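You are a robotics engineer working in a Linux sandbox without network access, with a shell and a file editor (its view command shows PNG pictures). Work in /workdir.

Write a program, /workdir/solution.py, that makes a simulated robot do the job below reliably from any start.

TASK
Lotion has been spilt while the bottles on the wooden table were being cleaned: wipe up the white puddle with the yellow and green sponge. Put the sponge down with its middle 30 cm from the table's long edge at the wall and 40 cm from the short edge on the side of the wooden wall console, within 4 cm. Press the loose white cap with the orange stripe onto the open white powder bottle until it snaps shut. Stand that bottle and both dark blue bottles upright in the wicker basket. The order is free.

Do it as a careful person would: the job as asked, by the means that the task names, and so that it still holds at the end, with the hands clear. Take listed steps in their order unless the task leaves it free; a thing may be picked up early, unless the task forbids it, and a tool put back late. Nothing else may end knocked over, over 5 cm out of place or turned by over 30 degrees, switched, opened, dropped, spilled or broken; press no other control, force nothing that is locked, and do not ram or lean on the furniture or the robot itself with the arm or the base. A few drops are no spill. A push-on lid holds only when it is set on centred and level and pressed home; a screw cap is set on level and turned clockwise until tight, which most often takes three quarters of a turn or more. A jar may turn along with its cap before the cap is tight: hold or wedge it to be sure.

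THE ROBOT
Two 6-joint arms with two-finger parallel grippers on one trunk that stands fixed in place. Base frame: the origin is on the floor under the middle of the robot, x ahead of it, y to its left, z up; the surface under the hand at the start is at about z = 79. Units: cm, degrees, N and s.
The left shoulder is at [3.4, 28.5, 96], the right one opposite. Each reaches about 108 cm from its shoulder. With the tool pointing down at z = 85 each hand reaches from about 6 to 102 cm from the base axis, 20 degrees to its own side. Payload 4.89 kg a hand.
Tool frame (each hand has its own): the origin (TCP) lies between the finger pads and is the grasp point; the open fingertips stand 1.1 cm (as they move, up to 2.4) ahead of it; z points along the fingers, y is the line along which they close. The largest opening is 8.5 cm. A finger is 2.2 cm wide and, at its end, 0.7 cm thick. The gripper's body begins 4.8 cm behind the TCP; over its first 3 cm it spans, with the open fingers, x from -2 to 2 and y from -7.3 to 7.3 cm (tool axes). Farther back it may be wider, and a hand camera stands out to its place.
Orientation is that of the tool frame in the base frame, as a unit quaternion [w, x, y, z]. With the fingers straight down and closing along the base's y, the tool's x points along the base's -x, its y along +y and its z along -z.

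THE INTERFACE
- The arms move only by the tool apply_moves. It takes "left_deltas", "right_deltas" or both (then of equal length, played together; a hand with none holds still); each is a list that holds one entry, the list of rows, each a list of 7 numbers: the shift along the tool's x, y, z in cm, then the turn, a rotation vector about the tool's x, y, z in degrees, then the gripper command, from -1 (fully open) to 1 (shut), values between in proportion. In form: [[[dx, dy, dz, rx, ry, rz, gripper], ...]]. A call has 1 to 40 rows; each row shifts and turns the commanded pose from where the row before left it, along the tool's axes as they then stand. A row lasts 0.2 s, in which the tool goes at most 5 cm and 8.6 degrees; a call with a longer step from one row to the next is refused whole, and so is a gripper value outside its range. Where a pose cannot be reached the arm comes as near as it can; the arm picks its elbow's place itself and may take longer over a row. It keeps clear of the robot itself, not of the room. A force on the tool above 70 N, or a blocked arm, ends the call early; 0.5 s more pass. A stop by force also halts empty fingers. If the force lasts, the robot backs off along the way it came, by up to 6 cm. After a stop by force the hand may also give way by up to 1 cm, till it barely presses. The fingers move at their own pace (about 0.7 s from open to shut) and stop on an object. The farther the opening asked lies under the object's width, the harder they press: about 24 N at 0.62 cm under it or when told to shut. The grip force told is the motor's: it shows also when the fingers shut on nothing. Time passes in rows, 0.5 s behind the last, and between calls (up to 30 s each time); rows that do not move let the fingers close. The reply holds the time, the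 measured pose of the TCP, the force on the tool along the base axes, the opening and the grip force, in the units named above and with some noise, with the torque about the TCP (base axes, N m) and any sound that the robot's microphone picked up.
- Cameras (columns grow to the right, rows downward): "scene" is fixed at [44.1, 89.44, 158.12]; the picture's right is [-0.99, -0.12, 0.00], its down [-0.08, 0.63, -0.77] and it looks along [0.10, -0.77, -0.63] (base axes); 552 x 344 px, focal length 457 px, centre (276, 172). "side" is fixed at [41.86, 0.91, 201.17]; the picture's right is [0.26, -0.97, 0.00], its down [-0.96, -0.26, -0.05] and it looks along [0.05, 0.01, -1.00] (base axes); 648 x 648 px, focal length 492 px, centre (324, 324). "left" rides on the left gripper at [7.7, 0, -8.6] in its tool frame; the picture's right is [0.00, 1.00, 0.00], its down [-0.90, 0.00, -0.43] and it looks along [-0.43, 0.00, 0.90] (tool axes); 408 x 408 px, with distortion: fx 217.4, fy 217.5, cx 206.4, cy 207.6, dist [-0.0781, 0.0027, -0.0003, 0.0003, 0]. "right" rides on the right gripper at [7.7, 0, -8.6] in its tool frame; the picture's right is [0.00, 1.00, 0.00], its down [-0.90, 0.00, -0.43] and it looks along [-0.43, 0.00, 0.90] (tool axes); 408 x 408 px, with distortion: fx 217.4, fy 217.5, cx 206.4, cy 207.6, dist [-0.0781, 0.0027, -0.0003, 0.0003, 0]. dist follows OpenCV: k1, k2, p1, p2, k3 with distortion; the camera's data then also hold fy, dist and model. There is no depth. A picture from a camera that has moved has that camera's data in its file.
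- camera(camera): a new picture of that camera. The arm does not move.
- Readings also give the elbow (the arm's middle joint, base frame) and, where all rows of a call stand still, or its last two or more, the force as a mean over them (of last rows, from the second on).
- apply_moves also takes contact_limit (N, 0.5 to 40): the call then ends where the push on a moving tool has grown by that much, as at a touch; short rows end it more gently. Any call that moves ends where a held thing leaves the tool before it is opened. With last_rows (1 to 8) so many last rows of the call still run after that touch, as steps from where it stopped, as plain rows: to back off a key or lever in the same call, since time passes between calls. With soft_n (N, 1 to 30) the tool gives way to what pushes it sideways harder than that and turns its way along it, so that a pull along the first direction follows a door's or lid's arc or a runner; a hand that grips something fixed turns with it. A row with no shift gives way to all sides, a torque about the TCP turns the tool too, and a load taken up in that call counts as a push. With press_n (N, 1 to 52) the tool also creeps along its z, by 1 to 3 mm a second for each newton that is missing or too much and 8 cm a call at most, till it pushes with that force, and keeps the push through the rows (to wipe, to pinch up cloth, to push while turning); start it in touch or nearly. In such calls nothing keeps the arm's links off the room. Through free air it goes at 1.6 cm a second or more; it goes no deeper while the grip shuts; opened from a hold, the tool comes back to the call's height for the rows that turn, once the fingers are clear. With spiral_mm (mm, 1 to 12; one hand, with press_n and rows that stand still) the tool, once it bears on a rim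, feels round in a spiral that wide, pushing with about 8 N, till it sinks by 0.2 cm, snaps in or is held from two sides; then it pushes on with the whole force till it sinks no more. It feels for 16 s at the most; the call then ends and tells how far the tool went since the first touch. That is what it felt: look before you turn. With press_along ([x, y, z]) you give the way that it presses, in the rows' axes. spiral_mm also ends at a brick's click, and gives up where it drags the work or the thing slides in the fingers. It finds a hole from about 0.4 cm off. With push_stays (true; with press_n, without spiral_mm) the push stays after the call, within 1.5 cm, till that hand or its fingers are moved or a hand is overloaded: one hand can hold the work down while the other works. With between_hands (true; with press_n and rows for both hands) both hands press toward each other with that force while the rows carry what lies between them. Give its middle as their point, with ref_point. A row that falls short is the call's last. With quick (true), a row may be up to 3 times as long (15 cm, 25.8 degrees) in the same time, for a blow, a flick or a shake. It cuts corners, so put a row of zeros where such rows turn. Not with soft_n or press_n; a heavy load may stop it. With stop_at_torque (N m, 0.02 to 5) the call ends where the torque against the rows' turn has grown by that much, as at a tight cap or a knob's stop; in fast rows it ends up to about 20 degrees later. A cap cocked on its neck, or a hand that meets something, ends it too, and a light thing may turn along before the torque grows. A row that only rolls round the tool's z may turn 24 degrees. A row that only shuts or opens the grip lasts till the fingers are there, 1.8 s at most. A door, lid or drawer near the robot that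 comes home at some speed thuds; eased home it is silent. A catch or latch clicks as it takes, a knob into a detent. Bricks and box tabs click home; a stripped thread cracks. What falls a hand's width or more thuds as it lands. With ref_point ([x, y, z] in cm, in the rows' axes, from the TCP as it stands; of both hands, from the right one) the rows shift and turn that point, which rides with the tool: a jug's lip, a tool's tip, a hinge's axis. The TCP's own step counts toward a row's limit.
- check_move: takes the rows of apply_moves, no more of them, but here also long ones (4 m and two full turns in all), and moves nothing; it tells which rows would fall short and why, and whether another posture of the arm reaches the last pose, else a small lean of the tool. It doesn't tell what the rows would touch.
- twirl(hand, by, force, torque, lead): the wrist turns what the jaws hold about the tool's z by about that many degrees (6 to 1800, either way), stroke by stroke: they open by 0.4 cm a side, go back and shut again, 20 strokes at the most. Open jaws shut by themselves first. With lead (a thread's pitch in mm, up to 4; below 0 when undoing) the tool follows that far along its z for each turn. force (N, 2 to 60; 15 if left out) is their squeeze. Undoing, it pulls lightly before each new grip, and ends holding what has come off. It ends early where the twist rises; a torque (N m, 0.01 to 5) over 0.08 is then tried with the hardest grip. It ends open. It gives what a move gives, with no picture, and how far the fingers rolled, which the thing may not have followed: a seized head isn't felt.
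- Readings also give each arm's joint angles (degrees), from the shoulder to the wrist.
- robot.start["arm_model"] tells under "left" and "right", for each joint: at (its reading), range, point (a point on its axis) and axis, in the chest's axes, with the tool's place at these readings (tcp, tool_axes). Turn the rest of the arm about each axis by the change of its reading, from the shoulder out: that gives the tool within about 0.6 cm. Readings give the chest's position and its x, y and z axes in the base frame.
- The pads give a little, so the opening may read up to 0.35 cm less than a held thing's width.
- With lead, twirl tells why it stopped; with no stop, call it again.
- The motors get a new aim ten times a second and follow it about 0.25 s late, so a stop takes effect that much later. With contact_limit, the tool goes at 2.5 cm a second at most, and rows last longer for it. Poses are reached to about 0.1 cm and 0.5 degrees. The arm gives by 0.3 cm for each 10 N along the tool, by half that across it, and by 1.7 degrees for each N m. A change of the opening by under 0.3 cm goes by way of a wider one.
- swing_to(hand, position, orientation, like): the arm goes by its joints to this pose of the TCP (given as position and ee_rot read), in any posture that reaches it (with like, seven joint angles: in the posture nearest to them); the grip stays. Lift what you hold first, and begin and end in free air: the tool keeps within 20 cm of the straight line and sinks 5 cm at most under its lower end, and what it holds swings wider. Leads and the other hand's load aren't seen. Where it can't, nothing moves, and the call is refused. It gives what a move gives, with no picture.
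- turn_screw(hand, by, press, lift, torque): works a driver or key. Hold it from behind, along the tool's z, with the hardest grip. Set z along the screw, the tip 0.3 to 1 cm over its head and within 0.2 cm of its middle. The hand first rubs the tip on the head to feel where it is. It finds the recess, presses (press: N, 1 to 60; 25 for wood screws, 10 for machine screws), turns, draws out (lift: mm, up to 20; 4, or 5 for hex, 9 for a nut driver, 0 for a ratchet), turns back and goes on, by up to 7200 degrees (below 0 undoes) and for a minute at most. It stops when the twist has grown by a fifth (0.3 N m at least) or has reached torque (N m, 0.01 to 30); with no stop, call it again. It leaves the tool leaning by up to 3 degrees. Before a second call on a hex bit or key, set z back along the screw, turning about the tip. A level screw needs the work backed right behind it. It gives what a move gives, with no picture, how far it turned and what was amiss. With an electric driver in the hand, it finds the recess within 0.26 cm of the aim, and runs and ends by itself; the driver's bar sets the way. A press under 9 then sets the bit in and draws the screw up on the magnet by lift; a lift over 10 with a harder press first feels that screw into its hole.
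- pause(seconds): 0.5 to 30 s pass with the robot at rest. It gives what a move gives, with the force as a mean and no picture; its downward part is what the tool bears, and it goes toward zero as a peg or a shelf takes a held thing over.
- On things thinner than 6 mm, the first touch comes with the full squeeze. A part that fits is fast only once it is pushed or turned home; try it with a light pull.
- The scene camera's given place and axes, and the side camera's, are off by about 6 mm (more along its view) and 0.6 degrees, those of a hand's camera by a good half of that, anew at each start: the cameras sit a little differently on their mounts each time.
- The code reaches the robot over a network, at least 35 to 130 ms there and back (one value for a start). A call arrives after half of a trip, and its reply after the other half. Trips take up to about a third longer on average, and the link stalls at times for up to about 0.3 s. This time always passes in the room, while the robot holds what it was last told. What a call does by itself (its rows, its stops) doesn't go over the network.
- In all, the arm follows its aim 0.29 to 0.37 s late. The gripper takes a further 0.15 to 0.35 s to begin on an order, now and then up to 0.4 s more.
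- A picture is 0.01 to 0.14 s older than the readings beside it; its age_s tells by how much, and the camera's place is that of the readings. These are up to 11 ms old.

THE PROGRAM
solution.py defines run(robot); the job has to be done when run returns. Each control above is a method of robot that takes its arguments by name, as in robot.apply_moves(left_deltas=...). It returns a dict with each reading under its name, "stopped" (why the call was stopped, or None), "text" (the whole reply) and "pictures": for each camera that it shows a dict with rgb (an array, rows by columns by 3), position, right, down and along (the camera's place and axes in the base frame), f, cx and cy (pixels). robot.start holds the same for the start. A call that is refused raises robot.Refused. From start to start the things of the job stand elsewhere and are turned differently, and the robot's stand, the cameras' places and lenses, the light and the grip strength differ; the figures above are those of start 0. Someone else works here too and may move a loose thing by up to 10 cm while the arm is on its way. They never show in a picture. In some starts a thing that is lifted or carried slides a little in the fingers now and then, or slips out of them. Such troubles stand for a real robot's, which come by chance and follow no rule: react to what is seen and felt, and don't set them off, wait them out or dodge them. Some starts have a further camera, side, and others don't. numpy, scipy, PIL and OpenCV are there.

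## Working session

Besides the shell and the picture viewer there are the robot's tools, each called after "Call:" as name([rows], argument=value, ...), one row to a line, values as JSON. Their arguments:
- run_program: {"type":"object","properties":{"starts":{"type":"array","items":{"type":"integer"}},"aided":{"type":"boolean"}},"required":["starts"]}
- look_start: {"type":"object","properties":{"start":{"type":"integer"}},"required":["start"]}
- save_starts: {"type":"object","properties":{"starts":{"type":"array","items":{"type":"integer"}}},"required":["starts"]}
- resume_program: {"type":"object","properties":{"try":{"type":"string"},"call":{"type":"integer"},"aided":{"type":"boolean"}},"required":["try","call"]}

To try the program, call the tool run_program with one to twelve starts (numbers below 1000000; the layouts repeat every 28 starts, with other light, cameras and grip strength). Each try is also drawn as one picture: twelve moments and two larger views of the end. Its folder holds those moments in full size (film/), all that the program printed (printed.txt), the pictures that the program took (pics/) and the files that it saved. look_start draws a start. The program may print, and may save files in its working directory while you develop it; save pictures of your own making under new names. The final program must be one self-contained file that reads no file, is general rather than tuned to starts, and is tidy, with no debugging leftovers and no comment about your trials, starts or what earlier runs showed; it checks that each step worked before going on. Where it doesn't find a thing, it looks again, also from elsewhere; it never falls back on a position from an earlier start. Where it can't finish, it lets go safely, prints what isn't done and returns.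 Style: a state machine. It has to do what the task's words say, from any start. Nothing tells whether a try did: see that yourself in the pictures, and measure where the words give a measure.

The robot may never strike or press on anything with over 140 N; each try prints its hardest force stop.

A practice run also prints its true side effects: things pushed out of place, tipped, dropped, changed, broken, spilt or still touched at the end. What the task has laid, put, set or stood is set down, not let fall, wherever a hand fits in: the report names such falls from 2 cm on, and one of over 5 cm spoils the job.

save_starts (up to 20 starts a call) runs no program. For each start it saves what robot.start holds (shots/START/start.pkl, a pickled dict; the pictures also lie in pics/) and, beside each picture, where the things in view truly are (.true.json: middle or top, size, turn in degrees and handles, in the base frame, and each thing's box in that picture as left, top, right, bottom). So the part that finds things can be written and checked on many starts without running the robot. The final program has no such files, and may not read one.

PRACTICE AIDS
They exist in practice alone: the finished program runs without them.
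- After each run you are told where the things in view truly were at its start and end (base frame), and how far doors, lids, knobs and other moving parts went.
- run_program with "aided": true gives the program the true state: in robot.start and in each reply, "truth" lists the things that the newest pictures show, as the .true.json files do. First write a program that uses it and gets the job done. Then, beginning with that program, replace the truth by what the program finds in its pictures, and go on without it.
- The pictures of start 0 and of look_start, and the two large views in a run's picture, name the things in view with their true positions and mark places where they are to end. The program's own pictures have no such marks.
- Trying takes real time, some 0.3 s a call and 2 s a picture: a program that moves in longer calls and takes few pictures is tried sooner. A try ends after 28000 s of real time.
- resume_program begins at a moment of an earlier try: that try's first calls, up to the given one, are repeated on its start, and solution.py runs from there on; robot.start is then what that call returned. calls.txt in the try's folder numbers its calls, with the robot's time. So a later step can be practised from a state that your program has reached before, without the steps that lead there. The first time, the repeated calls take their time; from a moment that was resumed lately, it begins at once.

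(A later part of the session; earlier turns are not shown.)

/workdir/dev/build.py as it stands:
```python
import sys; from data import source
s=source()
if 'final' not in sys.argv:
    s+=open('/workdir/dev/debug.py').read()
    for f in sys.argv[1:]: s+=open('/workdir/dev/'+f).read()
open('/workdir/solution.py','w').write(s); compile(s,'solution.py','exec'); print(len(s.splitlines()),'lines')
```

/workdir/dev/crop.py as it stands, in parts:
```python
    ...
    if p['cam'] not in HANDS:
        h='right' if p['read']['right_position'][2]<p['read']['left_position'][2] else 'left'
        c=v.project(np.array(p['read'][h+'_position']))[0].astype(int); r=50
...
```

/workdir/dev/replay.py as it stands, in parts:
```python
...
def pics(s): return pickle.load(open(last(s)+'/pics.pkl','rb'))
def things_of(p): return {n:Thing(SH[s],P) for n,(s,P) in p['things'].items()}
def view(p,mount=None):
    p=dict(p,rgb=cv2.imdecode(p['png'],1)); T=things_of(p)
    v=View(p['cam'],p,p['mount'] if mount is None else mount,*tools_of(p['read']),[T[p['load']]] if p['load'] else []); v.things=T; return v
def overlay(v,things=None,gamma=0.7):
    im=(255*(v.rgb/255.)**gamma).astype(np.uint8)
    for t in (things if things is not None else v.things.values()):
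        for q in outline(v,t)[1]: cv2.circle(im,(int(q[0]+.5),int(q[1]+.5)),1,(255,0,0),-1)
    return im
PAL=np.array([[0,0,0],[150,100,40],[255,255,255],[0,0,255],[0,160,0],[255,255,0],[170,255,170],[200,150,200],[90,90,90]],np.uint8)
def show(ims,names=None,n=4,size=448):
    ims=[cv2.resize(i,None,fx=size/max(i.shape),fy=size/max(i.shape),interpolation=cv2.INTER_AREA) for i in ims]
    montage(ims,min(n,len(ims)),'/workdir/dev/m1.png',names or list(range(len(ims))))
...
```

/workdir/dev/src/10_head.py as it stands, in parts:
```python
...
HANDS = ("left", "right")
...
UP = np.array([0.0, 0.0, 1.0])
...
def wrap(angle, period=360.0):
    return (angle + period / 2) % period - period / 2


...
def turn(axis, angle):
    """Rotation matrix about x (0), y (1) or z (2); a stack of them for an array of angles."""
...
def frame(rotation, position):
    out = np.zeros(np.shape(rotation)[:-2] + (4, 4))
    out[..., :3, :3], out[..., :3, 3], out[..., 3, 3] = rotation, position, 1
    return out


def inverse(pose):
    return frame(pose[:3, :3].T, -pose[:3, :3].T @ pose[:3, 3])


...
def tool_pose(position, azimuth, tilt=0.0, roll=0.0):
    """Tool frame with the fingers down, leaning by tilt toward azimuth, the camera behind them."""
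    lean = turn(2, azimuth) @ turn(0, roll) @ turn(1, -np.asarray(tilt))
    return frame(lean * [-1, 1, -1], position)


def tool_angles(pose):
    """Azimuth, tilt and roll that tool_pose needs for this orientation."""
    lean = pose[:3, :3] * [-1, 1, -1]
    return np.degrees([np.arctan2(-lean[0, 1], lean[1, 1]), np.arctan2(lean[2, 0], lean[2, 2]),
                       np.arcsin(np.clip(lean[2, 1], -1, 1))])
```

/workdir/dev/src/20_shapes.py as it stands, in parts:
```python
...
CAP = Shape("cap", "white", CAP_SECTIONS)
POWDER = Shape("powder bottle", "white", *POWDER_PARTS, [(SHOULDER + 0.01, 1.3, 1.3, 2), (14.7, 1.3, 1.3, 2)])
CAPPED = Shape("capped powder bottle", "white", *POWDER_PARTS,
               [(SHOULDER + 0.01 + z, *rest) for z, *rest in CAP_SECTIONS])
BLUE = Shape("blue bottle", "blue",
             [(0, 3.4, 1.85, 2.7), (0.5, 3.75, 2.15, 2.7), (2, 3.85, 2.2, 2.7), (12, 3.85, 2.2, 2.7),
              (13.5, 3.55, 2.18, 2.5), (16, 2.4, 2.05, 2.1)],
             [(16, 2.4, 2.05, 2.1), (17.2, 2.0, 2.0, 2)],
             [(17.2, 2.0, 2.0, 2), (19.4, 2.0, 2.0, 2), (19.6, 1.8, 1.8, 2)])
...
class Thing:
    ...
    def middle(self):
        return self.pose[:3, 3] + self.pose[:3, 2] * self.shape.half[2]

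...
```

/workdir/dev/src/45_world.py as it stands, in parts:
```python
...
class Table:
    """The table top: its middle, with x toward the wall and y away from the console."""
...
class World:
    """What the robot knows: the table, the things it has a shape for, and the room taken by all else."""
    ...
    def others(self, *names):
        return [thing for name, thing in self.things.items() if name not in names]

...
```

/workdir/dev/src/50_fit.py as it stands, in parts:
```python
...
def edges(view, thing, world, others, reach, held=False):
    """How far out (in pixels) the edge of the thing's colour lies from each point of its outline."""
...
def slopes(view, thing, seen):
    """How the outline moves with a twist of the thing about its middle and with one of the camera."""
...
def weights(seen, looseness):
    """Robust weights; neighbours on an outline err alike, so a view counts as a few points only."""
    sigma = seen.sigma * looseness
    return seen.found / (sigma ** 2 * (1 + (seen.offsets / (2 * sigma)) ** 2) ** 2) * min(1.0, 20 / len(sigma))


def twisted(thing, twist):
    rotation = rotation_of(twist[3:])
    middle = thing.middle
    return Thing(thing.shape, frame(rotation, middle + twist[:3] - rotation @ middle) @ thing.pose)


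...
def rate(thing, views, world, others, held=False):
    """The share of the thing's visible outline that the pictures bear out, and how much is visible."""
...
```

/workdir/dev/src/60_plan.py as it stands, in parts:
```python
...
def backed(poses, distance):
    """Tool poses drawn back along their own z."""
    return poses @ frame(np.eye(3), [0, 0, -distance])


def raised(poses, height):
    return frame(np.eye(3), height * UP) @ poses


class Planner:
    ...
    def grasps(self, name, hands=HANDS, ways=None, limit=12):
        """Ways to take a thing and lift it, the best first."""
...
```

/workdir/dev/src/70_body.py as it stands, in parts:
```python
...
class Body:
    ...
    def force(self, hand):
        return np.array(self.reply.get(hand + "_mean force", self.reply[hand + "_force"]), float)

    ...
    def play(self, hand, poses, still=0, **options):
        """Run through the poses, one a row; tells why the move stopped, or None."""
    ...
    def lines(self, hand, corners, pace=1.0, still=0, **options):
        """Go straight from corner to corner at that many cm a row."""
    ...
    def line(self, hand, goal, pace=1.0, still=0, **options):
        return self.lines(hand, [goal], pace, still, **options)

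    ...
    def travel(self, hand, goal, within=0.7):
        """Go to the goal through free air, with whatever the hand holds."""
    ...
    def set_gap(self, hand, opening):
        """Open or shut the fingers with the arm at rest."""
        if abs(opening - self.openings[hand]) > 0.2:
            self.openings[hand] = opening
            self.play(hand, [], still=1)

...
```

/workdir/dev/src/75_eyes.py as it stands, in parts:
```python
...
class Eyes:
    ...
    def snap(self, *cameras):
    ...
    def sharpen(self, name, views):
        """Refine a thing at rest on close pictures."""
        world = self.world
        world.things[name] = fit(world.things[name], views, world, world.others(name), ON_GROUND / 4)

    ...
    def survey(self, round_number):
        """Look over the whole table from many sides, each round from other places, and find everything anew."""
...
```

View /workdir/dev/m1.png

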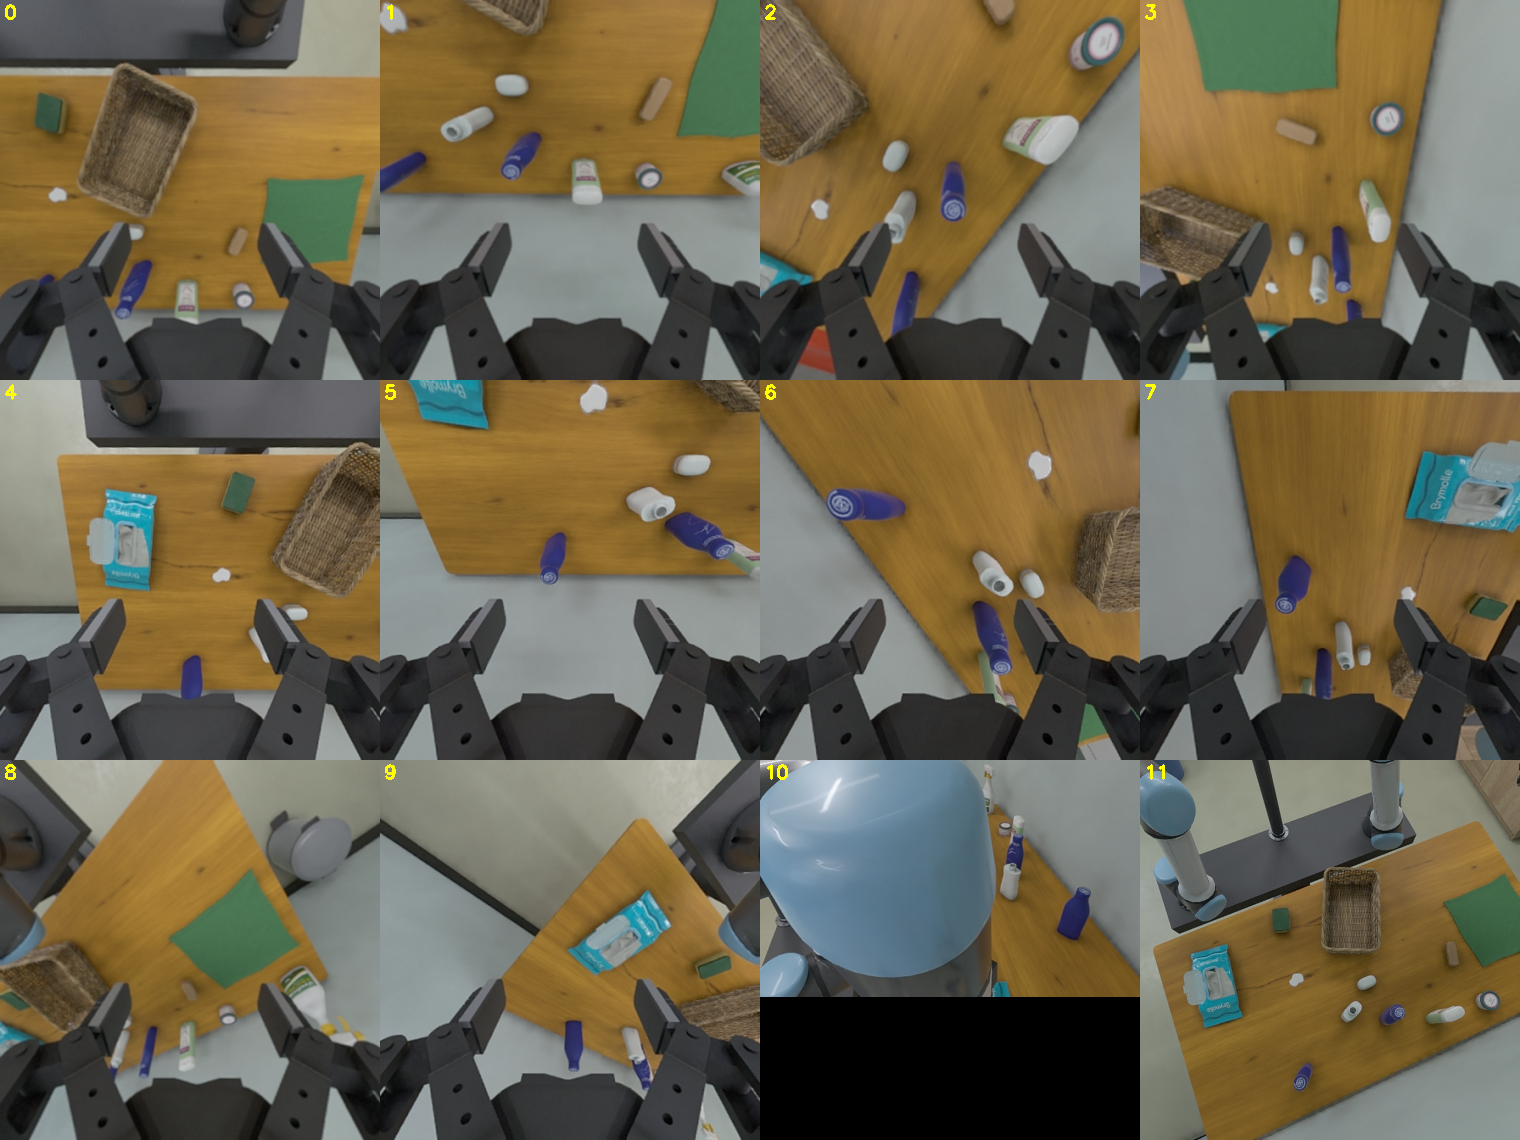

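```bash
cd /workdir/dev; grep -n -E "pic|==|traces" ../runs/012_start116/log.txt | sed -n 22,62p | awk '{printf "%s | ", $0}' | sed -E 's/[0-9]+:[0-9]* ?//g'; cat > a1.py <<'E'
from replay import *
P=pics(116); idx=[24,28,31,41,45,46]
V=[view(P[i]) for i in idx]
show([overlay(v) for v in V]+[PAL[v.colours] for v in V],idx*2,n=6,size=330)
E
python a1.py
```

```text
pic right 18 | pic scene 19 | pic side 20 | pic right 21 | == take blue bottle | pic scene 22 | pic side 23 | pic right 24 | pic right 25 | == put blue bottle | pic scene 26 | pic side 27 | pic right 28 | pic scene 29 | pic side 30 | pic right 31 | == take other blue bottle | pic scene 32 | pic side 33 | pic left 34 | pic left 35 | == put other blue bottle | pic scene 36 | pic side 37 | pic left 38 | pic scene 39 | pic side 40 | pic left 41 | == take sponge | pic scene 42 | pic side 43 | pic right 44 | pic right 45 | == wipe sponge | pic right 46 | pic right 47 | pic right 48 |    traces 266 [49.7, -14.9, 79.0] | pic right 49 | pic right 50 | pic right 51 | 
```

View /workdir/dev/m1.png

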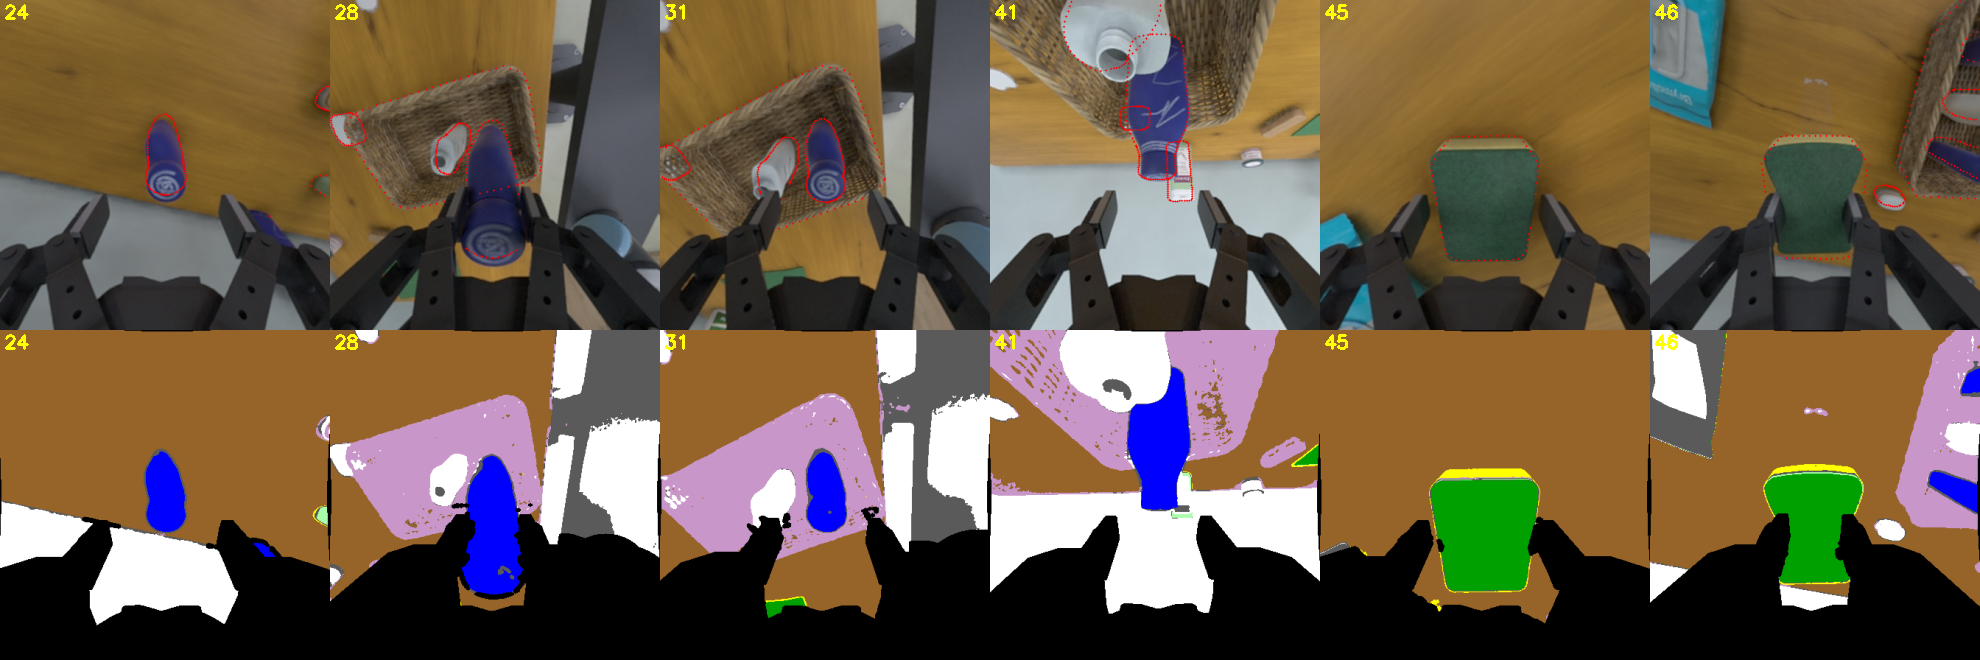

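```bash
cd /workdir/dev; cat > h_stick.py <<'E'

def HOOK(job):
    b, e, w = job.body, job.eyes, job.world
    job.survey(); n = "powder bottle"
    g = job.planner.grasps(n, ways=[(11.3, az, 0, 4.1, 0) for az in (0, 180)])[0]; h = g.hand
    az0 = tool_angles(inverse(w.things[n].pose) @ g.pose)[0]
    b.travel(h, backed(g.pose, 7))
    for rep in range(4):
        for height, cmd in ((11.3, 0), (12.0, 0), (10.6, 0), (11.3, 3.65), (12.0, 3.7), (12.6, 0)):
            e.sharpen(n, e.snap(h)); e.sharpen(n, e.snap(h))
            pose = w.things[n].pose @ tool_pose(height * UP, az0 + (-3, 0, 3, 6)[rep])
            b.line(h, backed(pose, 7), 2); b.line(h, pose, 1.5, still=1)
            b.set_gap(h, cmd); g0, f0 = b.gaps[h], b.reply[h + "_grip_force"]
            b.lines(h, [raised(pose, 4), raised(pose, 4) @ frame(turn(2, 20.), [0, 0, 0]), raised(pose, 1), raised(pose, 0.0)], 1.5, still=1); g1 = b.gaps[h]
            b.set_gap(h, 6.6); b.line(h, raised(pose, 0.6), 0.6); b.play(h, [], still=3); fz = b.force(h)[2]
            out = f"{height} {cmd} g {g0} {g1} F {f0} gap {b.gaps[h]} fz {fz:.1f}"
            if fz < -1:
                out += " STUCK"
                b.line(h, pose, 0.5); b.line(h, raised(pose, -0.7), 0.3); out += f" push {b.force(h)[2]}"
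                b.line(h, raised(pose, 0.6), 0.6); b.play(h, [], still=3); out += f" then {b.force(h)[2]}"
                if b.force(h)[2] < -1:
                    b.line(h, pose, 0.5); b.set_gap(h, 8.5); b.line(h, raised(pose, 0.6), 0.6); b.play(h, [], still=3); out += f" wide {b.force(h)[2]}"
                    if b.force(h)[2] < -1: print(out); return
            print(out)
            b.openings[h] = 8.5; b.line(h, backed(pose, 7), 2)
E
python build.py h_stick.py
```

```text
1719 lines
```

Call:
run_program(starts=[108,111,100,114], aided=true)

```text
start 108: the program ran to its end; ended at 414 s after 273 calls; force stops 0; side effects: sponge was laid on the spill, not wiped over it; picture: runs/013_start108/film.png
truly, at the start (base frame, cm): sponge middle [43.8, -26.8, 80.6]; wooden table top [60.0, 10.0, 79.0], turned -90.0 degrees; powder bottle middle [78.7, -3.9, 86.3], turned 26.0 degrees; wicker basket middle [35.7, 9.7, 84.5], turned -57.0 degrees; lotion bottle middle [86.3, -28.7, 88.4], turned -31.0 degrees; lotion bottle middle [83.4, -17.3, 88.4], turned 155.0 degrees; wet wipe middle [45.1, -44.5, 82.6], its own corners [[39.1, -41.8, 81.6], [51.2, -43.2, 81.6], [51.6, -39.7, 82.7], [40.4, -40.7, 83.1]], 47% lying open; wet wipe middle [44.6, -46.8, 81.5], its own corners [[38.5, -45.0, 81.6], [50.9, -46.5, 81.6], [51.4, -41.6, 81.4], [39.1, -40.0, 81.4]], 67% lying open; wet wipes pack middle [44.7, -45.8, 81.2], turned -7.0 degrees; bottle cap middle [83.4, -17.3, 97.5], turned 155.0 degrees; wipes lid middle [43.9, -52.1, 84.5], turned to 163.2 degrees (shut 0.0, open 172.0); bottle cap middle [67.0, 7.0, 81.0], turned -90.0 degrees; bottle cap middle [86.3, -28.7, 97.5], turned -31.0 degrees; flip lid middle [83.5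, 17.5, 96.9], turned to -0.0 degrees (shut 0.0, open 150.0)
truly, at the end (base frame, cm): sponge middle [43.8, -26.8, 80.6]; wooden table top [60.0, 10.0, 79.0], turned -90.0 degrees; powder bottle middle [78.9, -4.0, 86.3], turned 37.0 degrees; wicker basket middle [35.7, 9.7, 84.5], turned -57.0 degrees; lotion bottle middle [86.3, -28.7, 88.4], turned -31.0 degrees; lotion bottle middle [83.4, -17.3, 88.4], turned 155.0 degrees; bottle cap middle [83.4, -17.3, 97.5], turned 155.0 degrees; flip lid middle [83.5, 17.5, 96.9], turned to -0.0 degrees (shut 0.0, open 150.0); bottle cap middle [67.0, 7.0, 81.0], turned -90.0 degrees; lotion bottle middle [83.5, 17.5, 87.7], turned -90.0 degrees; bottle cap middle [86.3, -28.7, 97.5], turned -31.0 degrees
truly, parts that move: wipes lid turns from 0 (shut) to 172 (open) degrees: 163.2 at the start, 163.2 to 163.2 on the way, 163.2 at the end; flip lid turns from 0 (shut) to 150 (open) degrees: -0 at the start, -0 to -0 on the way, -0 at the end
11.3 0 g 3.98 3.98 F 34.2 gap 6.61 fz 0.1
12.0 0 g 4.01 4.01 F 35.2 gap 6.59 fz 0.1
10.6 0 g 3.92 3.92 F 34.9 gap 6.56 fz 0.1
11.3 3.65 g 4.0 4.0 F 17.2 gap 6.64 fz -0.3
12.0 3.7 g 4.0 4.0 F 13.5 gap 6.62 fz -0.1
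12.6 0 g 4.02 4.02 F 34.5 gap 6.64 fz -0.1
11.3 0 g 4.0 4.0 F 34.4 gap 6.59 fz 0.0
12.0 0 g 3.99 3.99 F 34.1 gap 6.58 fz -0.1
10.6 0 g 3.88 3.88 F 34.6 gap 6.6 fz -0.1
11.3 3.65 g 3.91 3.91 F 10.8 gap 6.7 fz -0.3
12.0 3.7 g 4.02 4.02 F 13.2 gap 6.63 fz 0.1
12.6 0 g 3.98 3.98 F 34.2 gap 6.6 fz 0.0
11.3 0 g 3.87 3.87 F 34.8 gap 6.65 fz -0.2
12.0 0 g 4.02 2.47 F 34.5 gap 7.1 fz 3.6
10.6 0 g 7.58 5.19 F 17.4 gap 7.18 fz 17.3
11.3 3.65 g 3.96 3.96 F 13.2 gap 6.62 fz -1.8 STUCK push 2.4 then -1.76 wide -0.11
12.0 3.7 g 4.02 4.02 F 13.5 gap 6.63 fz 0.2
12.6 0 g 3.97 3.97 F 34.2 gap 6.63 fz 0.2
11.3 0 g 3.9 3.9 F 34.4 gap 6.64 fz 0.0
12.0 0 g 4.01 4.01 F 35.3 gap 6.59 fz 0.0
10.6 0 g 3.9 3.9 F 35.1 gap 6.61 fz -0.1
11.3 3.65 g 3.95 3.95 F 12.2 gap 6.59 fz 0.1
12.0 3.7 g 4.0 3.7 F 12.6 gap 6.59 fz 0.1
12.6 0 g 3.99 3.99 F 34.2 gap 6.63 fz -0.0
calls 273 t 413.8 cpu 8

start 111: the program ran to its end; ended at 391 s after 273 calls; force stops 0; side effects: sponge was laid on the spill, not wiped over it; picture: runs/013_start111/film.png
truly, at the start (base frame, cm): sponge middle [29.6, -12.4, 80.6]; wooden table top [65.0, 5.0, 79.0], turned -90.0 degrees; powder bottle middle [85.5, -11.7, 86.3], turned -28.0 degrees; wicker basket middle [37.9, 16.2, 84.5], turned -176.0 degrees; lotion bottle middle [101.9, 9.6, 88.4], turned 170.0 degrees; lotion bottle middle [87.3, -37.1, 88.4], turned -135.0 degrees; bottle cap middle [87.3, -37.1, 97.5], turned -135.0 degrees; wet wipe middle [50.1, -49.5, 82.6], its own corners [[44.1, -46.8, 81.6], [56.2, -48.3, 81.6], [56.6, -44.7, 82.7], [45.4, -45.7, 83.1]], 47% lying open; wet wipe middle [49.8, -49.8, 81.5], its own corners [[43.5, -50.0, 81.6], [55.8, -51.7, 81.7], [55.2, -56.5, 81.5], [42.9, -55.1, 81.5]], 66%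 lying open; wet wipe middle [49.6, -51.8, 81.5], its own corners [[43.5, -50.0, 81.6], [55.8, -51.5, 81.6], [56.4, -46.6, 81.4], [44.1, -45.0, 81.4]], 67% lying open; wipes lid middle [48.9, -57.1, 84.5], turned to 163.2 degrees (shut 0.0, open 172.0); wet wipes pack middle [49.7, -50.8, 81.2], turned -7.0 degrees
truly, at the end (base frame, cm): sponge middle [29.6, -12.4, 80.6]; wooden table top [65.0, 5.0, 79.0], turned -90.0 degrees; powder bottle middle [85.4, -10.3, 86.3], turned -18.0 degrees; wicker basket middle [37.9, 16.2, 84.5], turned -176.0 degrees; lotion bottle middle [101.9, 9.6, 88.4], turned 170.0 degrees; lotion bottle middle [87.3, -37.1, 88.4], turned -135.0 degrees; bottle cap middle [72.0, 2.0, 81.0], turned -90.0 degrees; bottle cap middle [101.9, 9.6, 97.5], turned 170.0 degrees; bottle cap middle [87.3, -37.1, 97.5], turned -135.0 degrees; flip lid middle [92.3, 20.2, 96.9], turned to -0.0 degrees (shut 0.0, open 150.0); lotion bottle middle [92.3, 20.2, 87.7], turned -90.0 degrees
truly, parts that move: wipes lid turns from 0 (shut) to 172 (open) degrees: 163.2 at the start, 163.2 to 163.2 on the way, 163.2 at the end; flip lid turns from 0 (shut) to 150 (open) degrees: -0 at the start, -0 to -0 on the way, -0 at the end
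11.3 0 g 4.01 4.01 F 36.5 gap 6.58 fz 0.3
12.0 0 g 3.98 3.98 F 37.1 gap 6.62 fz -0.2
10.6 0 g 3.9 3.9 F 36.8 gap 6.59 fz -0.1
11.3 3.65 g 3.86 3.86 F 11.3 gap 6.68 fz 0.1
12.0 3.7 g 3.98 3.98 F 14.1 gap 6.63 fz 0.0
12.6 0 g 3.99 3.99 F 37.2 gap 6.65 fz 0.1
11.3 0 g 4.0 4.0 F 36.6 gap 6.61 fz 0.0
12.0 0 g 3.99 3.99 F 37.3 gap 6.6 fz 0.1
10.6 0 g 3.87 3.87 F 36.9 gap 6.58 fz 0.0
11.3 3.65 g 3.97 3.92 F 14.5 gap 6.53 fz -2.0 STUCK push 0.9 then -1.37 wide -0.06
12.0 3.7 g 3.96 3.96 F 14.8 gap 6.65 fz -0.1
12.6 0 g 4.02 4.02 F 36.6 gap 6.63 fz 0.0
11.3 0 g 3.89 3.89 F 36.8 gap 6.64 fz -0.1
12.0 0 g 3.99 3.99 F 36.0 gap 6.59 fz -0.1
10.6 0 g 3.86 3.86 F 37.0 gap 6.6 fz -0.2
11.3 3.65 g 3.88 3.88 F 11.0 gap 6.63 fz -0.1
12.0 3.7 g 3.98 3.98 F 14.5 gap 6.63 fz -0.1
12.6 0 g 3.99 3.99 F 37.0 gap 6.6 fz 0.2
11.3 0 g 3.88 3.88 F 36.9 gap 6.63 fz -0.2
12.0 0 g 4.03 4.03 F 36.4 gap 6.62 fz 0.1
10.6 0 g 3.89 3.89 F 36.5 gap 6.61 fz 0.1
11.3 3.65 g 3.87 3.87 F 9.9 gap 6.67 fz 0.1
12.0 3.7 g 4.08 4.08 F 14.5 gap 6.58 fz 0.0
12.6 0 g 4.03 4.03 F 37.1 gap 6.6 fz -0.0
calls 273 t 391.3 cpu 8

start 100: the program ran to its end; ended at 435 s after 281 calls; force stops 0; side effects: sponge was laid on the spill, not wiped over it; picture: runs/013_start100/film.png
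truly, at the start (base frame, cm): sponge middle [52.7, -27.0, 80.6]; wooden table top [70.0, 10.0, 79.0], turned -90.0 degrees; powder bottle middle [86.0, 20.8, 86.3], turned -145.0 degrees; wicker basket middle [45.6, 22.5, 84.5], turned 32.0 degrees; lotion bottle middle [101.1, 11.6, 88.4], turned 27.0 degrees; lotion bottle middle [83.7, -9.6, 88.4], turned 54.0 degrees; bottle cap middle [83.7, -9.6, 97.5], turned 54.0 degrees; wet wipe middle [55.1, -44.5, 82.6], its own corners [[49.1, -41.8, 81.6], [61.2, -43.2, 81.6], [61.6, -39.7, 82.7], [50.4, -40.7, 83.1]], 47% lying open; bottle cap middle [77.0, 7.0, 81.0], turned -90.0 degrees; wet wipes pack middle [54.7, -45.8, 81.2], turned -7.0 degrees; wet wipe middle [54.6, -46.8, 81.5], its own corners [[48.5, -45.0, 81.6], [60.9, -46.5, 81.6], [61.4, -41.6, 81.4], [49.1, -40.0, 81.4]], 67% lying open
truly, at the end (base frame, cm): sponge middle [52.7, -27.0, 80.6]; wooden table top [70.0, 10.0, 79.0], turned -90.0 degrees; powder bottle middle [85.9, 20.8, 86.3], turned -139.0 degrees; wicker basket middle [45.6, 22.5, 84.5], turned 32.0 degrees; lotion bottle middle [101.1, 11.6, 88.4], turned 27.0 degrees; lotion bottle middle [83.7, -9.6, 88.4], turned 54.0 degrees; flip lid middle [93.5, 34.4, 96.9], turned to -0.0 degrees (shut 0.0, open 150.0); bottle cap middle [101.1, 11.6, 97.5], turned 27.0 degrees; lotion bottle middle [93.5, 34.4, 87.7], turned -90.0 degrees; bottle cap middle [77.0, 7.0, 81.0], turned -90.0 degrees; nail brush middle [80.0, 42.0, 80.7], turned -20.0 degrees; bottle cap middle [83.7, -9.6, 97.5], turned 54.0 degrees; lid middle [101.0, 45.0, 83.8], turned -60.0 degrees; face cream jar middle [101.0, 45.0, 81.5], turned -60.0 degrees; wipes lid middle [53.9, -52.1, 84.5], turned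 to 163.2 degrees (shut 0.0, open 172.0)
truly, parts that move: wipes lid turns from 0 (shut) to 172 (open) degrees: 163.2 at the start, 163.2 to 163.2 on the way, 163.2 at the end; flip lid turns from 0 (shut) to 150 (open) degrees: -0 at the start, -0 to -0 on the way, -0 at the end
11.3 0 g 4.01 4.01 F 40.5 gap 6.6 fz -0.1
12.0 0 g 3.99 3.99 F 41.0 gap 6.59 fz -0.2
10.6 0 g 3.92 3.92 F 40.2 gap 6.58 fz -0.2
11.3 3.65 g 3.98 3.98 F 19.4 gap 6.62 fz 0.1
12.0 3.7 g 4.0 4.0 F 15.3 gap 6.61 fz 0.0
12.6 0 g 4.02 4.02 F 40.8 gap 6.61 fz -0.3
11.3 0 g 3.94 3.94 F 40.0 gap 6.57 fz -1.8 STUCK push 1.5 then -1.84 wide 0.04
12.0 0 g 4.0 4.0 F 40.5 gap 6.6 fz -0.3
10.6 0 g 3.89 3.89 F 40.2 gap 6.58 fz -0.0
11.3 3.65 g 3.89 3.89 F 11.7 gap 6.63 fz -1.7 STUCK push 0.0 then -1.9 wide 0.01
12.0 3.7 g 4.02 4.02 F 15.3 gap 6.66 fz 0.1
12.6 0 g 4.02 4.02 F 40.9 gap 6.59 fz 0.0
11.3 0 g 3.9 3.9 F 40.8 gap 6.6 fz 0.2
12.0 0 g 4.01 4.01 F 40.0 gap 6.61 fz 0.1
10.6 0 g 3.89 3.89 F 39.9 gap 6.59 fz -0.0
11.3 3.65 g 3.88 3.88 F 13.6 gap 6.65 fz 0.1
12.0 3.7 g 3.99 3.99 F 15.6 gap 6.65 fz 0.1
12.6 0 g 3.98 3.98 F 40.8 gap 6.6 fz 0.1
11.3 0 g 3.99 3.99 F 40.8 gap 6.64 fz -0.1
12.0 0 g 4.01 4.01 F 40.8 gap 6.61 fz 0.0
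10.6 0 g 3.88 3.88 F 40.7 gap 6.61 fz 0.1
11.3 3.65 g 3.94 3.94 F 12.0 gap 6.56 fz 0.1
12.0 3.7 g 4.0 4.0 F 15.0 gap 6.63 fz 0.1
12.6 0 g 4.04 4.04 F 40.4 gap 6.66 fz -0.0
calls 281 t 435.3 cpu 8

start 114: the program ran to its end; ended at 401 s after 265 calls; force stops 0; side effects: sponge was laid on the spill, not wiped over it; picture: runs/013_start114/film.png
truly, at the start (base frame, cm): sponge middle [30.6, -13.7, 80.6]; wooden table top [60.0, 10.0, 79.0], turned -90.0 degrees; powder bottle middle [74.7, -3.3, 86.3], turned 113.0 degrees; wicker basket middle [40.0, 12.3, 84.5], turned -25.0 degrees; lotion bottle middle [81.2, 9.1, 88.4], turned -66.0 degrees; lotion bottle middle [87.7, -26.7, 88.4], turned 131.0 degrees; bottle cap middle [81.2, 9.1, 97.5], turned -66.0 degrees; wet wipe middle [45.1, -44.5, 82.6], its own corners [[39.1, -41.8, 81.6], [51.2, -43.3, 81.6], [51.6, -39.7, 82.7], [40.4, -40.7, 83.1]], 47% lying open; bottle cap middle [67.0, 7.0, 81.0], turned -90.0 degrees; wet wipe middle [44.6, -46.8, 81.5], its own corners [[38.5, -45.0, 81.6], [50.8, -46.5, 81.6], [51.4, -41.6, 81.4], [39.1, -40.0, 81.4]], 67% lying open; wet wipes pack middle [44.7, -45.8, 81.2], turned -7.0 degrees; flip lid middle [88.5, 25.2, 96.9], turned to -0.0 degrees (shut 0.0, open 150.0); wipes lid middle [43.9, -52.1, 84.5], turned to 163.2 degrees (shut 0.0, open 172.0); bottle cap middle [87.7, -26.7, 97.5], turned 131.0 degrees
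truly, at the end (base frame, cm): sponge middle [30.6, -13.7, 80.6]; wooden table top [60.0, 10.0, 79.0], turned -90.0 degrees; powder bottle middle [74.1, -3.7, 86.3], turned 124.0 degrees; wicker basket middle [40.0, 12.3, 84.5], turned -25.0 degrees; lotion bottle middle [81.2, 9.1, 88.4], turned -66.0 degrees; lotion bottle middle [87.7, -26.7, 88.4], turned 131.0 degrees; bottle cap middle [81.2, 9.1, 97.5], turned -66.0 degrees; bottle cap middle [67.0, 7.0, 81.0], turned -90.0 degrees; bottle cap middle [87.7, -26.7, 97.5], turned 131.0 degrees; flip lid middle [88.5, 25.2, 96.9], turned to -0.0 degrees (shut 0.0, open 150.0); lotion bottle middle [88.5, 25.2, 87.7], turned -90.0 degrees; wipes lid middle [43.9, -52.1, 84.5], turned to 163.2 degrees (shut 0.0, open 172.0)
truly, parts that move: flip lid turns from 0 (shut) to 150 (open) degrees: -0 at the start, -0 to -0 on the way, -0 at the end; wipes lid turns from 0 (shut) to 172 (open) degrees: 163.2 at the start, 163.2 to 163.2 on the way, 163.2 at the end
11.3 0 g 4.0 4.0 F 35.5 gap 6.6 fz 0.3
12.0 0 g 3.99 3.99 F 35.5 gap 6.6 fz -0.0
10.6 0 g 3.89 3.89 F 36.1 gap 6.6 fz -0.1
11.3 3.65 g 3.94 3.94 F 10.7 gap 6.64 fz -0.1
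12.0 3.7 g 4.01 4.01 F 9.6 gap 6.64 fz 0.2
12.6 0 g 4.01 4.01 F 35.4 gap 6.6 fz -0.1
11.3 0 g 4.0 4.0 F 35.6 gap 6.61 fz 0.2
12.0 0 g 4.01 4.01 F 35.9 gap 6.6 fz -0.3
10.6 0 g 3.86 3.86 F 35.9 gap 6.6 fz -0.1
11.3 3.65 g 3.98 3.98 F 10.9 gap 6.63 fz 0.1
12.0 3.7 g 4.01 4.01 F 9.2 gap 6.64 fz -0.1
12.6 0 g 4.0 4.0 F 35.8 gap 6.58 fz -0.3
11.3 0 g 3.83 3.83 F 35.8 gap 6.64 fz 0.2
12.0 0 g 3.98 3.98 F 35.7 gap 6.59 fz -0.1
10.6 0 g 3.85 3.85 F 35.6 gap 6.6 fz -0.1
11.3 3.65 g 3.9 3.9 F 7.7 gap 6.66 fz 0.0
12.0 3.7 g 4.02 4.02 F 8.1 gap 6.64 fz 0.1
12.6 0 g 4.0 4.0 F 36.3 gap 6.64 fz 0.1
11.3 0 g 3.93 3.93 F 35.6 gap 6.63 fz -0.1
12.0 0 g 4.0 4.0 F 35.8 gap 6.59 fz -0.2
10.6 0 g 3.86 3.86 F 35.9 gap 6.61 fz -0.1
11.3 3.65 g 3.92 3.92 F 7.6 gap 6.68 fz -0.1
12.0 3.7 g 4.03 4.03 F 7.8 gap 6.68 fz -0.1
12.6 0 g 4.0 4.0 F 36.0 gap 6.66 fz -0.1
calls 265 t 401.0 cpu 7
```

```bash
cd /workdir/dev; cat > t_close.py <<'E'
"errors of close fits against truth"
import replay
from replay import *
SIZE={BLUE:7.7,POWDER:7.3,CAPPED:7.3,CAP:7.0}
def cases():
  for d in sorted(glob.glob('/workdir/runs/01[12]_*')):
    P=pics(os.path.basename(d)); 
    for i in range(14,len(P)):
        if P[i]['cam'] in HANDS and P[i-1]['cam']=='side':
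            tcp=np.array(P[i]['read'][P[i]['cam']+'_position']); T=things_of(P[i]); 
            c=[n for n in T if T[n].shape in SIZE and n!=P[i]['load'] and np.linalg.norm(T[n].middle-tcp)<19 and T[n].upright]
            if not c: continue
            n=min(c,key=lambda n:np.linalg.norm(T[n].middle-tcp)); t=T[n]
            tr=[x for p in P[i-2:i+1] for x in p['truth'] or [] if x.get('size',[0])[0]==SIZE[t.shape] and np.linalg.norm(np.array(x['centre'][:2])-t.middle[:2])<3 and x.get('tilt',0)<2 and abs(x['centre'][2]-t.middle[2])<2.5]
            if tr: yield d[-3:],i,n,T,P[i-2:i+1],tr[0],[x for x in P[0]['truth']+P[11]['truth']+P[10]['truth'] if x['name']=='wooden table'][0]['top']
def fit2(thing, views, world, others, spread, blur):
    basis = np.diag(spread); size=6+len(views); total=np.zeros(size)
    for reach, looseness in ((2.2, 4), (1.8, 3), (1.2, 2), (0.8, 1.5), (0.6, 1), (0.6, 1)):
        matrix, vector = np.eye(size), -total*(np.arange(size)<6)
        for k,view in enumerate(views):
            seen = edges(view, thing, world, others, reach)
            if seen is not None:
                rows=np.zeros((len(seen.found),size)); rows[:,:6]=slopes(view, thing, seen)[0] @ basis; rows[:,6+k]=blur
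                weighted = rows.T * weights(seen, looseness * (1 if view.by_hand else 1.5))
                matrix, vector = matrix + weighted @ rows, vector + weighted @ seen.offsets
        step = np.linalg.solve(matrix, vector)
        thing, total = twisted(thing, basis @ step[:6]), total + step
    return thing
R={}
for s,i,n,T,ps,tr,tab in cases():
    W=World(); W.table=Table(frame(np.eye(3),tab)); W.things=T; V=[view(p) for p in ps]; t=T[n]; o=W.others(n)
    err=lambda t:[np.linalg.norm(t.middle[:2]-tr['centre'][:2]),abs(wrap(t.yaw-tr['yaw'],180))]
    row=[err(t)]+[err(fit2(t,V,W,o,np.array([a,a,0,0,0,b]),bl)) for a,b,bl in ((.75,6,0),(.75,6,1.5),(.2,3,0),(.2,3,1.5),(3,25,1.5))]
    R.setdefault((t.shape.name,bool(ps[0]['load'])),[]).append(np.append(row,rate(t,V,W,o).share))
for k,v in R.items():
    v=np.array(v); print(k,len(v)); print(' med',np.round(np.median(v,0),2)); print(' p90',np.round(np.percentile(v,90,0),2)); print(' max',np.round(v.max(0),2),'minshare',np.round(np.sort(v[:,-1])[:5],2))
E
time python t_close.py
```

```text
('powder bottle', False) 28
 med [0.1  0.58 0.09 0.44 0.09 0.27 0.09 0.43 0.09 0.3  0.09 0.35 0.89]
 p90 [0.29 4.24 0.16 1.18 0.14 0.91 0.16 1.5  0.15 1.19 0.14 0.89 0.95]
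 max [ 0.33 10.53  0.24  2.85  0.24  1.22  0.2   6.35  0.21  4.36  0.24  1.41
  0.96] minshare [0.43 0.7  0.75 0.77 0.78]
('cap', False) 14
 med [0.08 0.24 0.1  0.22 0.1  0.21 0.1  0.14 0.1  0.21 0.1  0.19 0.86]
 p90 [0.15 0.81 0.16 0.54 0.15 0.45 0.16 0.49 0.15 0.42 0.16 0.48 0.88]
 max [0.18 0.91 0.17 0.69 0.17 0.68 0.17 0.53 0.17 0.56 0.17 0.74 0.91] minshare [0.76 0.76 0.77 0.8  0.82]
('powder bottle', True) 11
 med [0.09 0.56 0.08 0.24 0.08 0.23 0.08 0.32 0.08 0.31 0.08 0.24 0.88]
 p90 [0.18 1.7  0.18 0.88 0.18 0.49 0.18 0.88 0.19 0.52 0.18 0.51 0.96]
 max [0.23 1.74 0.21 1.02 0.21 0.59 0.21 1.14 0.21 0.54 0.21 0.59 0.96] minshare [0.82 0.84 0.86 0.87 0.88]
('blue bottle', False) 61
 med [0.13 0.83 0.1  2.57 0.1  1.31 0.1  1.63 0.1  1.27 0.1  1.59 0.83]
 p90 [0.43 3.83 0.19 4.82 0.18 2.92 0.2  3.54 0.19 2.95 0.19 3.41 0.93]
 max [ 0.86 17.03  1.11  9.87  1.07 14.82  0.88 14.2   1.01 16.07  0.94 16.64
  0.97] minshare [0.42 0.43 0.45 0.46 0.52]
('blue bottle', True) 2
 med [0.08 1.96 0.1  4.42 0.11 2.31 0.1  3.42 0.09 2.11 0.1  1.82 0.72]
 p90 [0.1  3.08 0.15 4.54 0.17 2.81 0.13 3.6  0.15 2.34 0.16 3.   0.73]
 max [0.1  3.37 0.16 4.57 0.18 2.93 0.14 3.65 0.17 2.39 0.17 3.29 0.73] minshare [0.71 0.73]
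real	0m23.322s
user	0m21.795s
sys	0m0.687s
```

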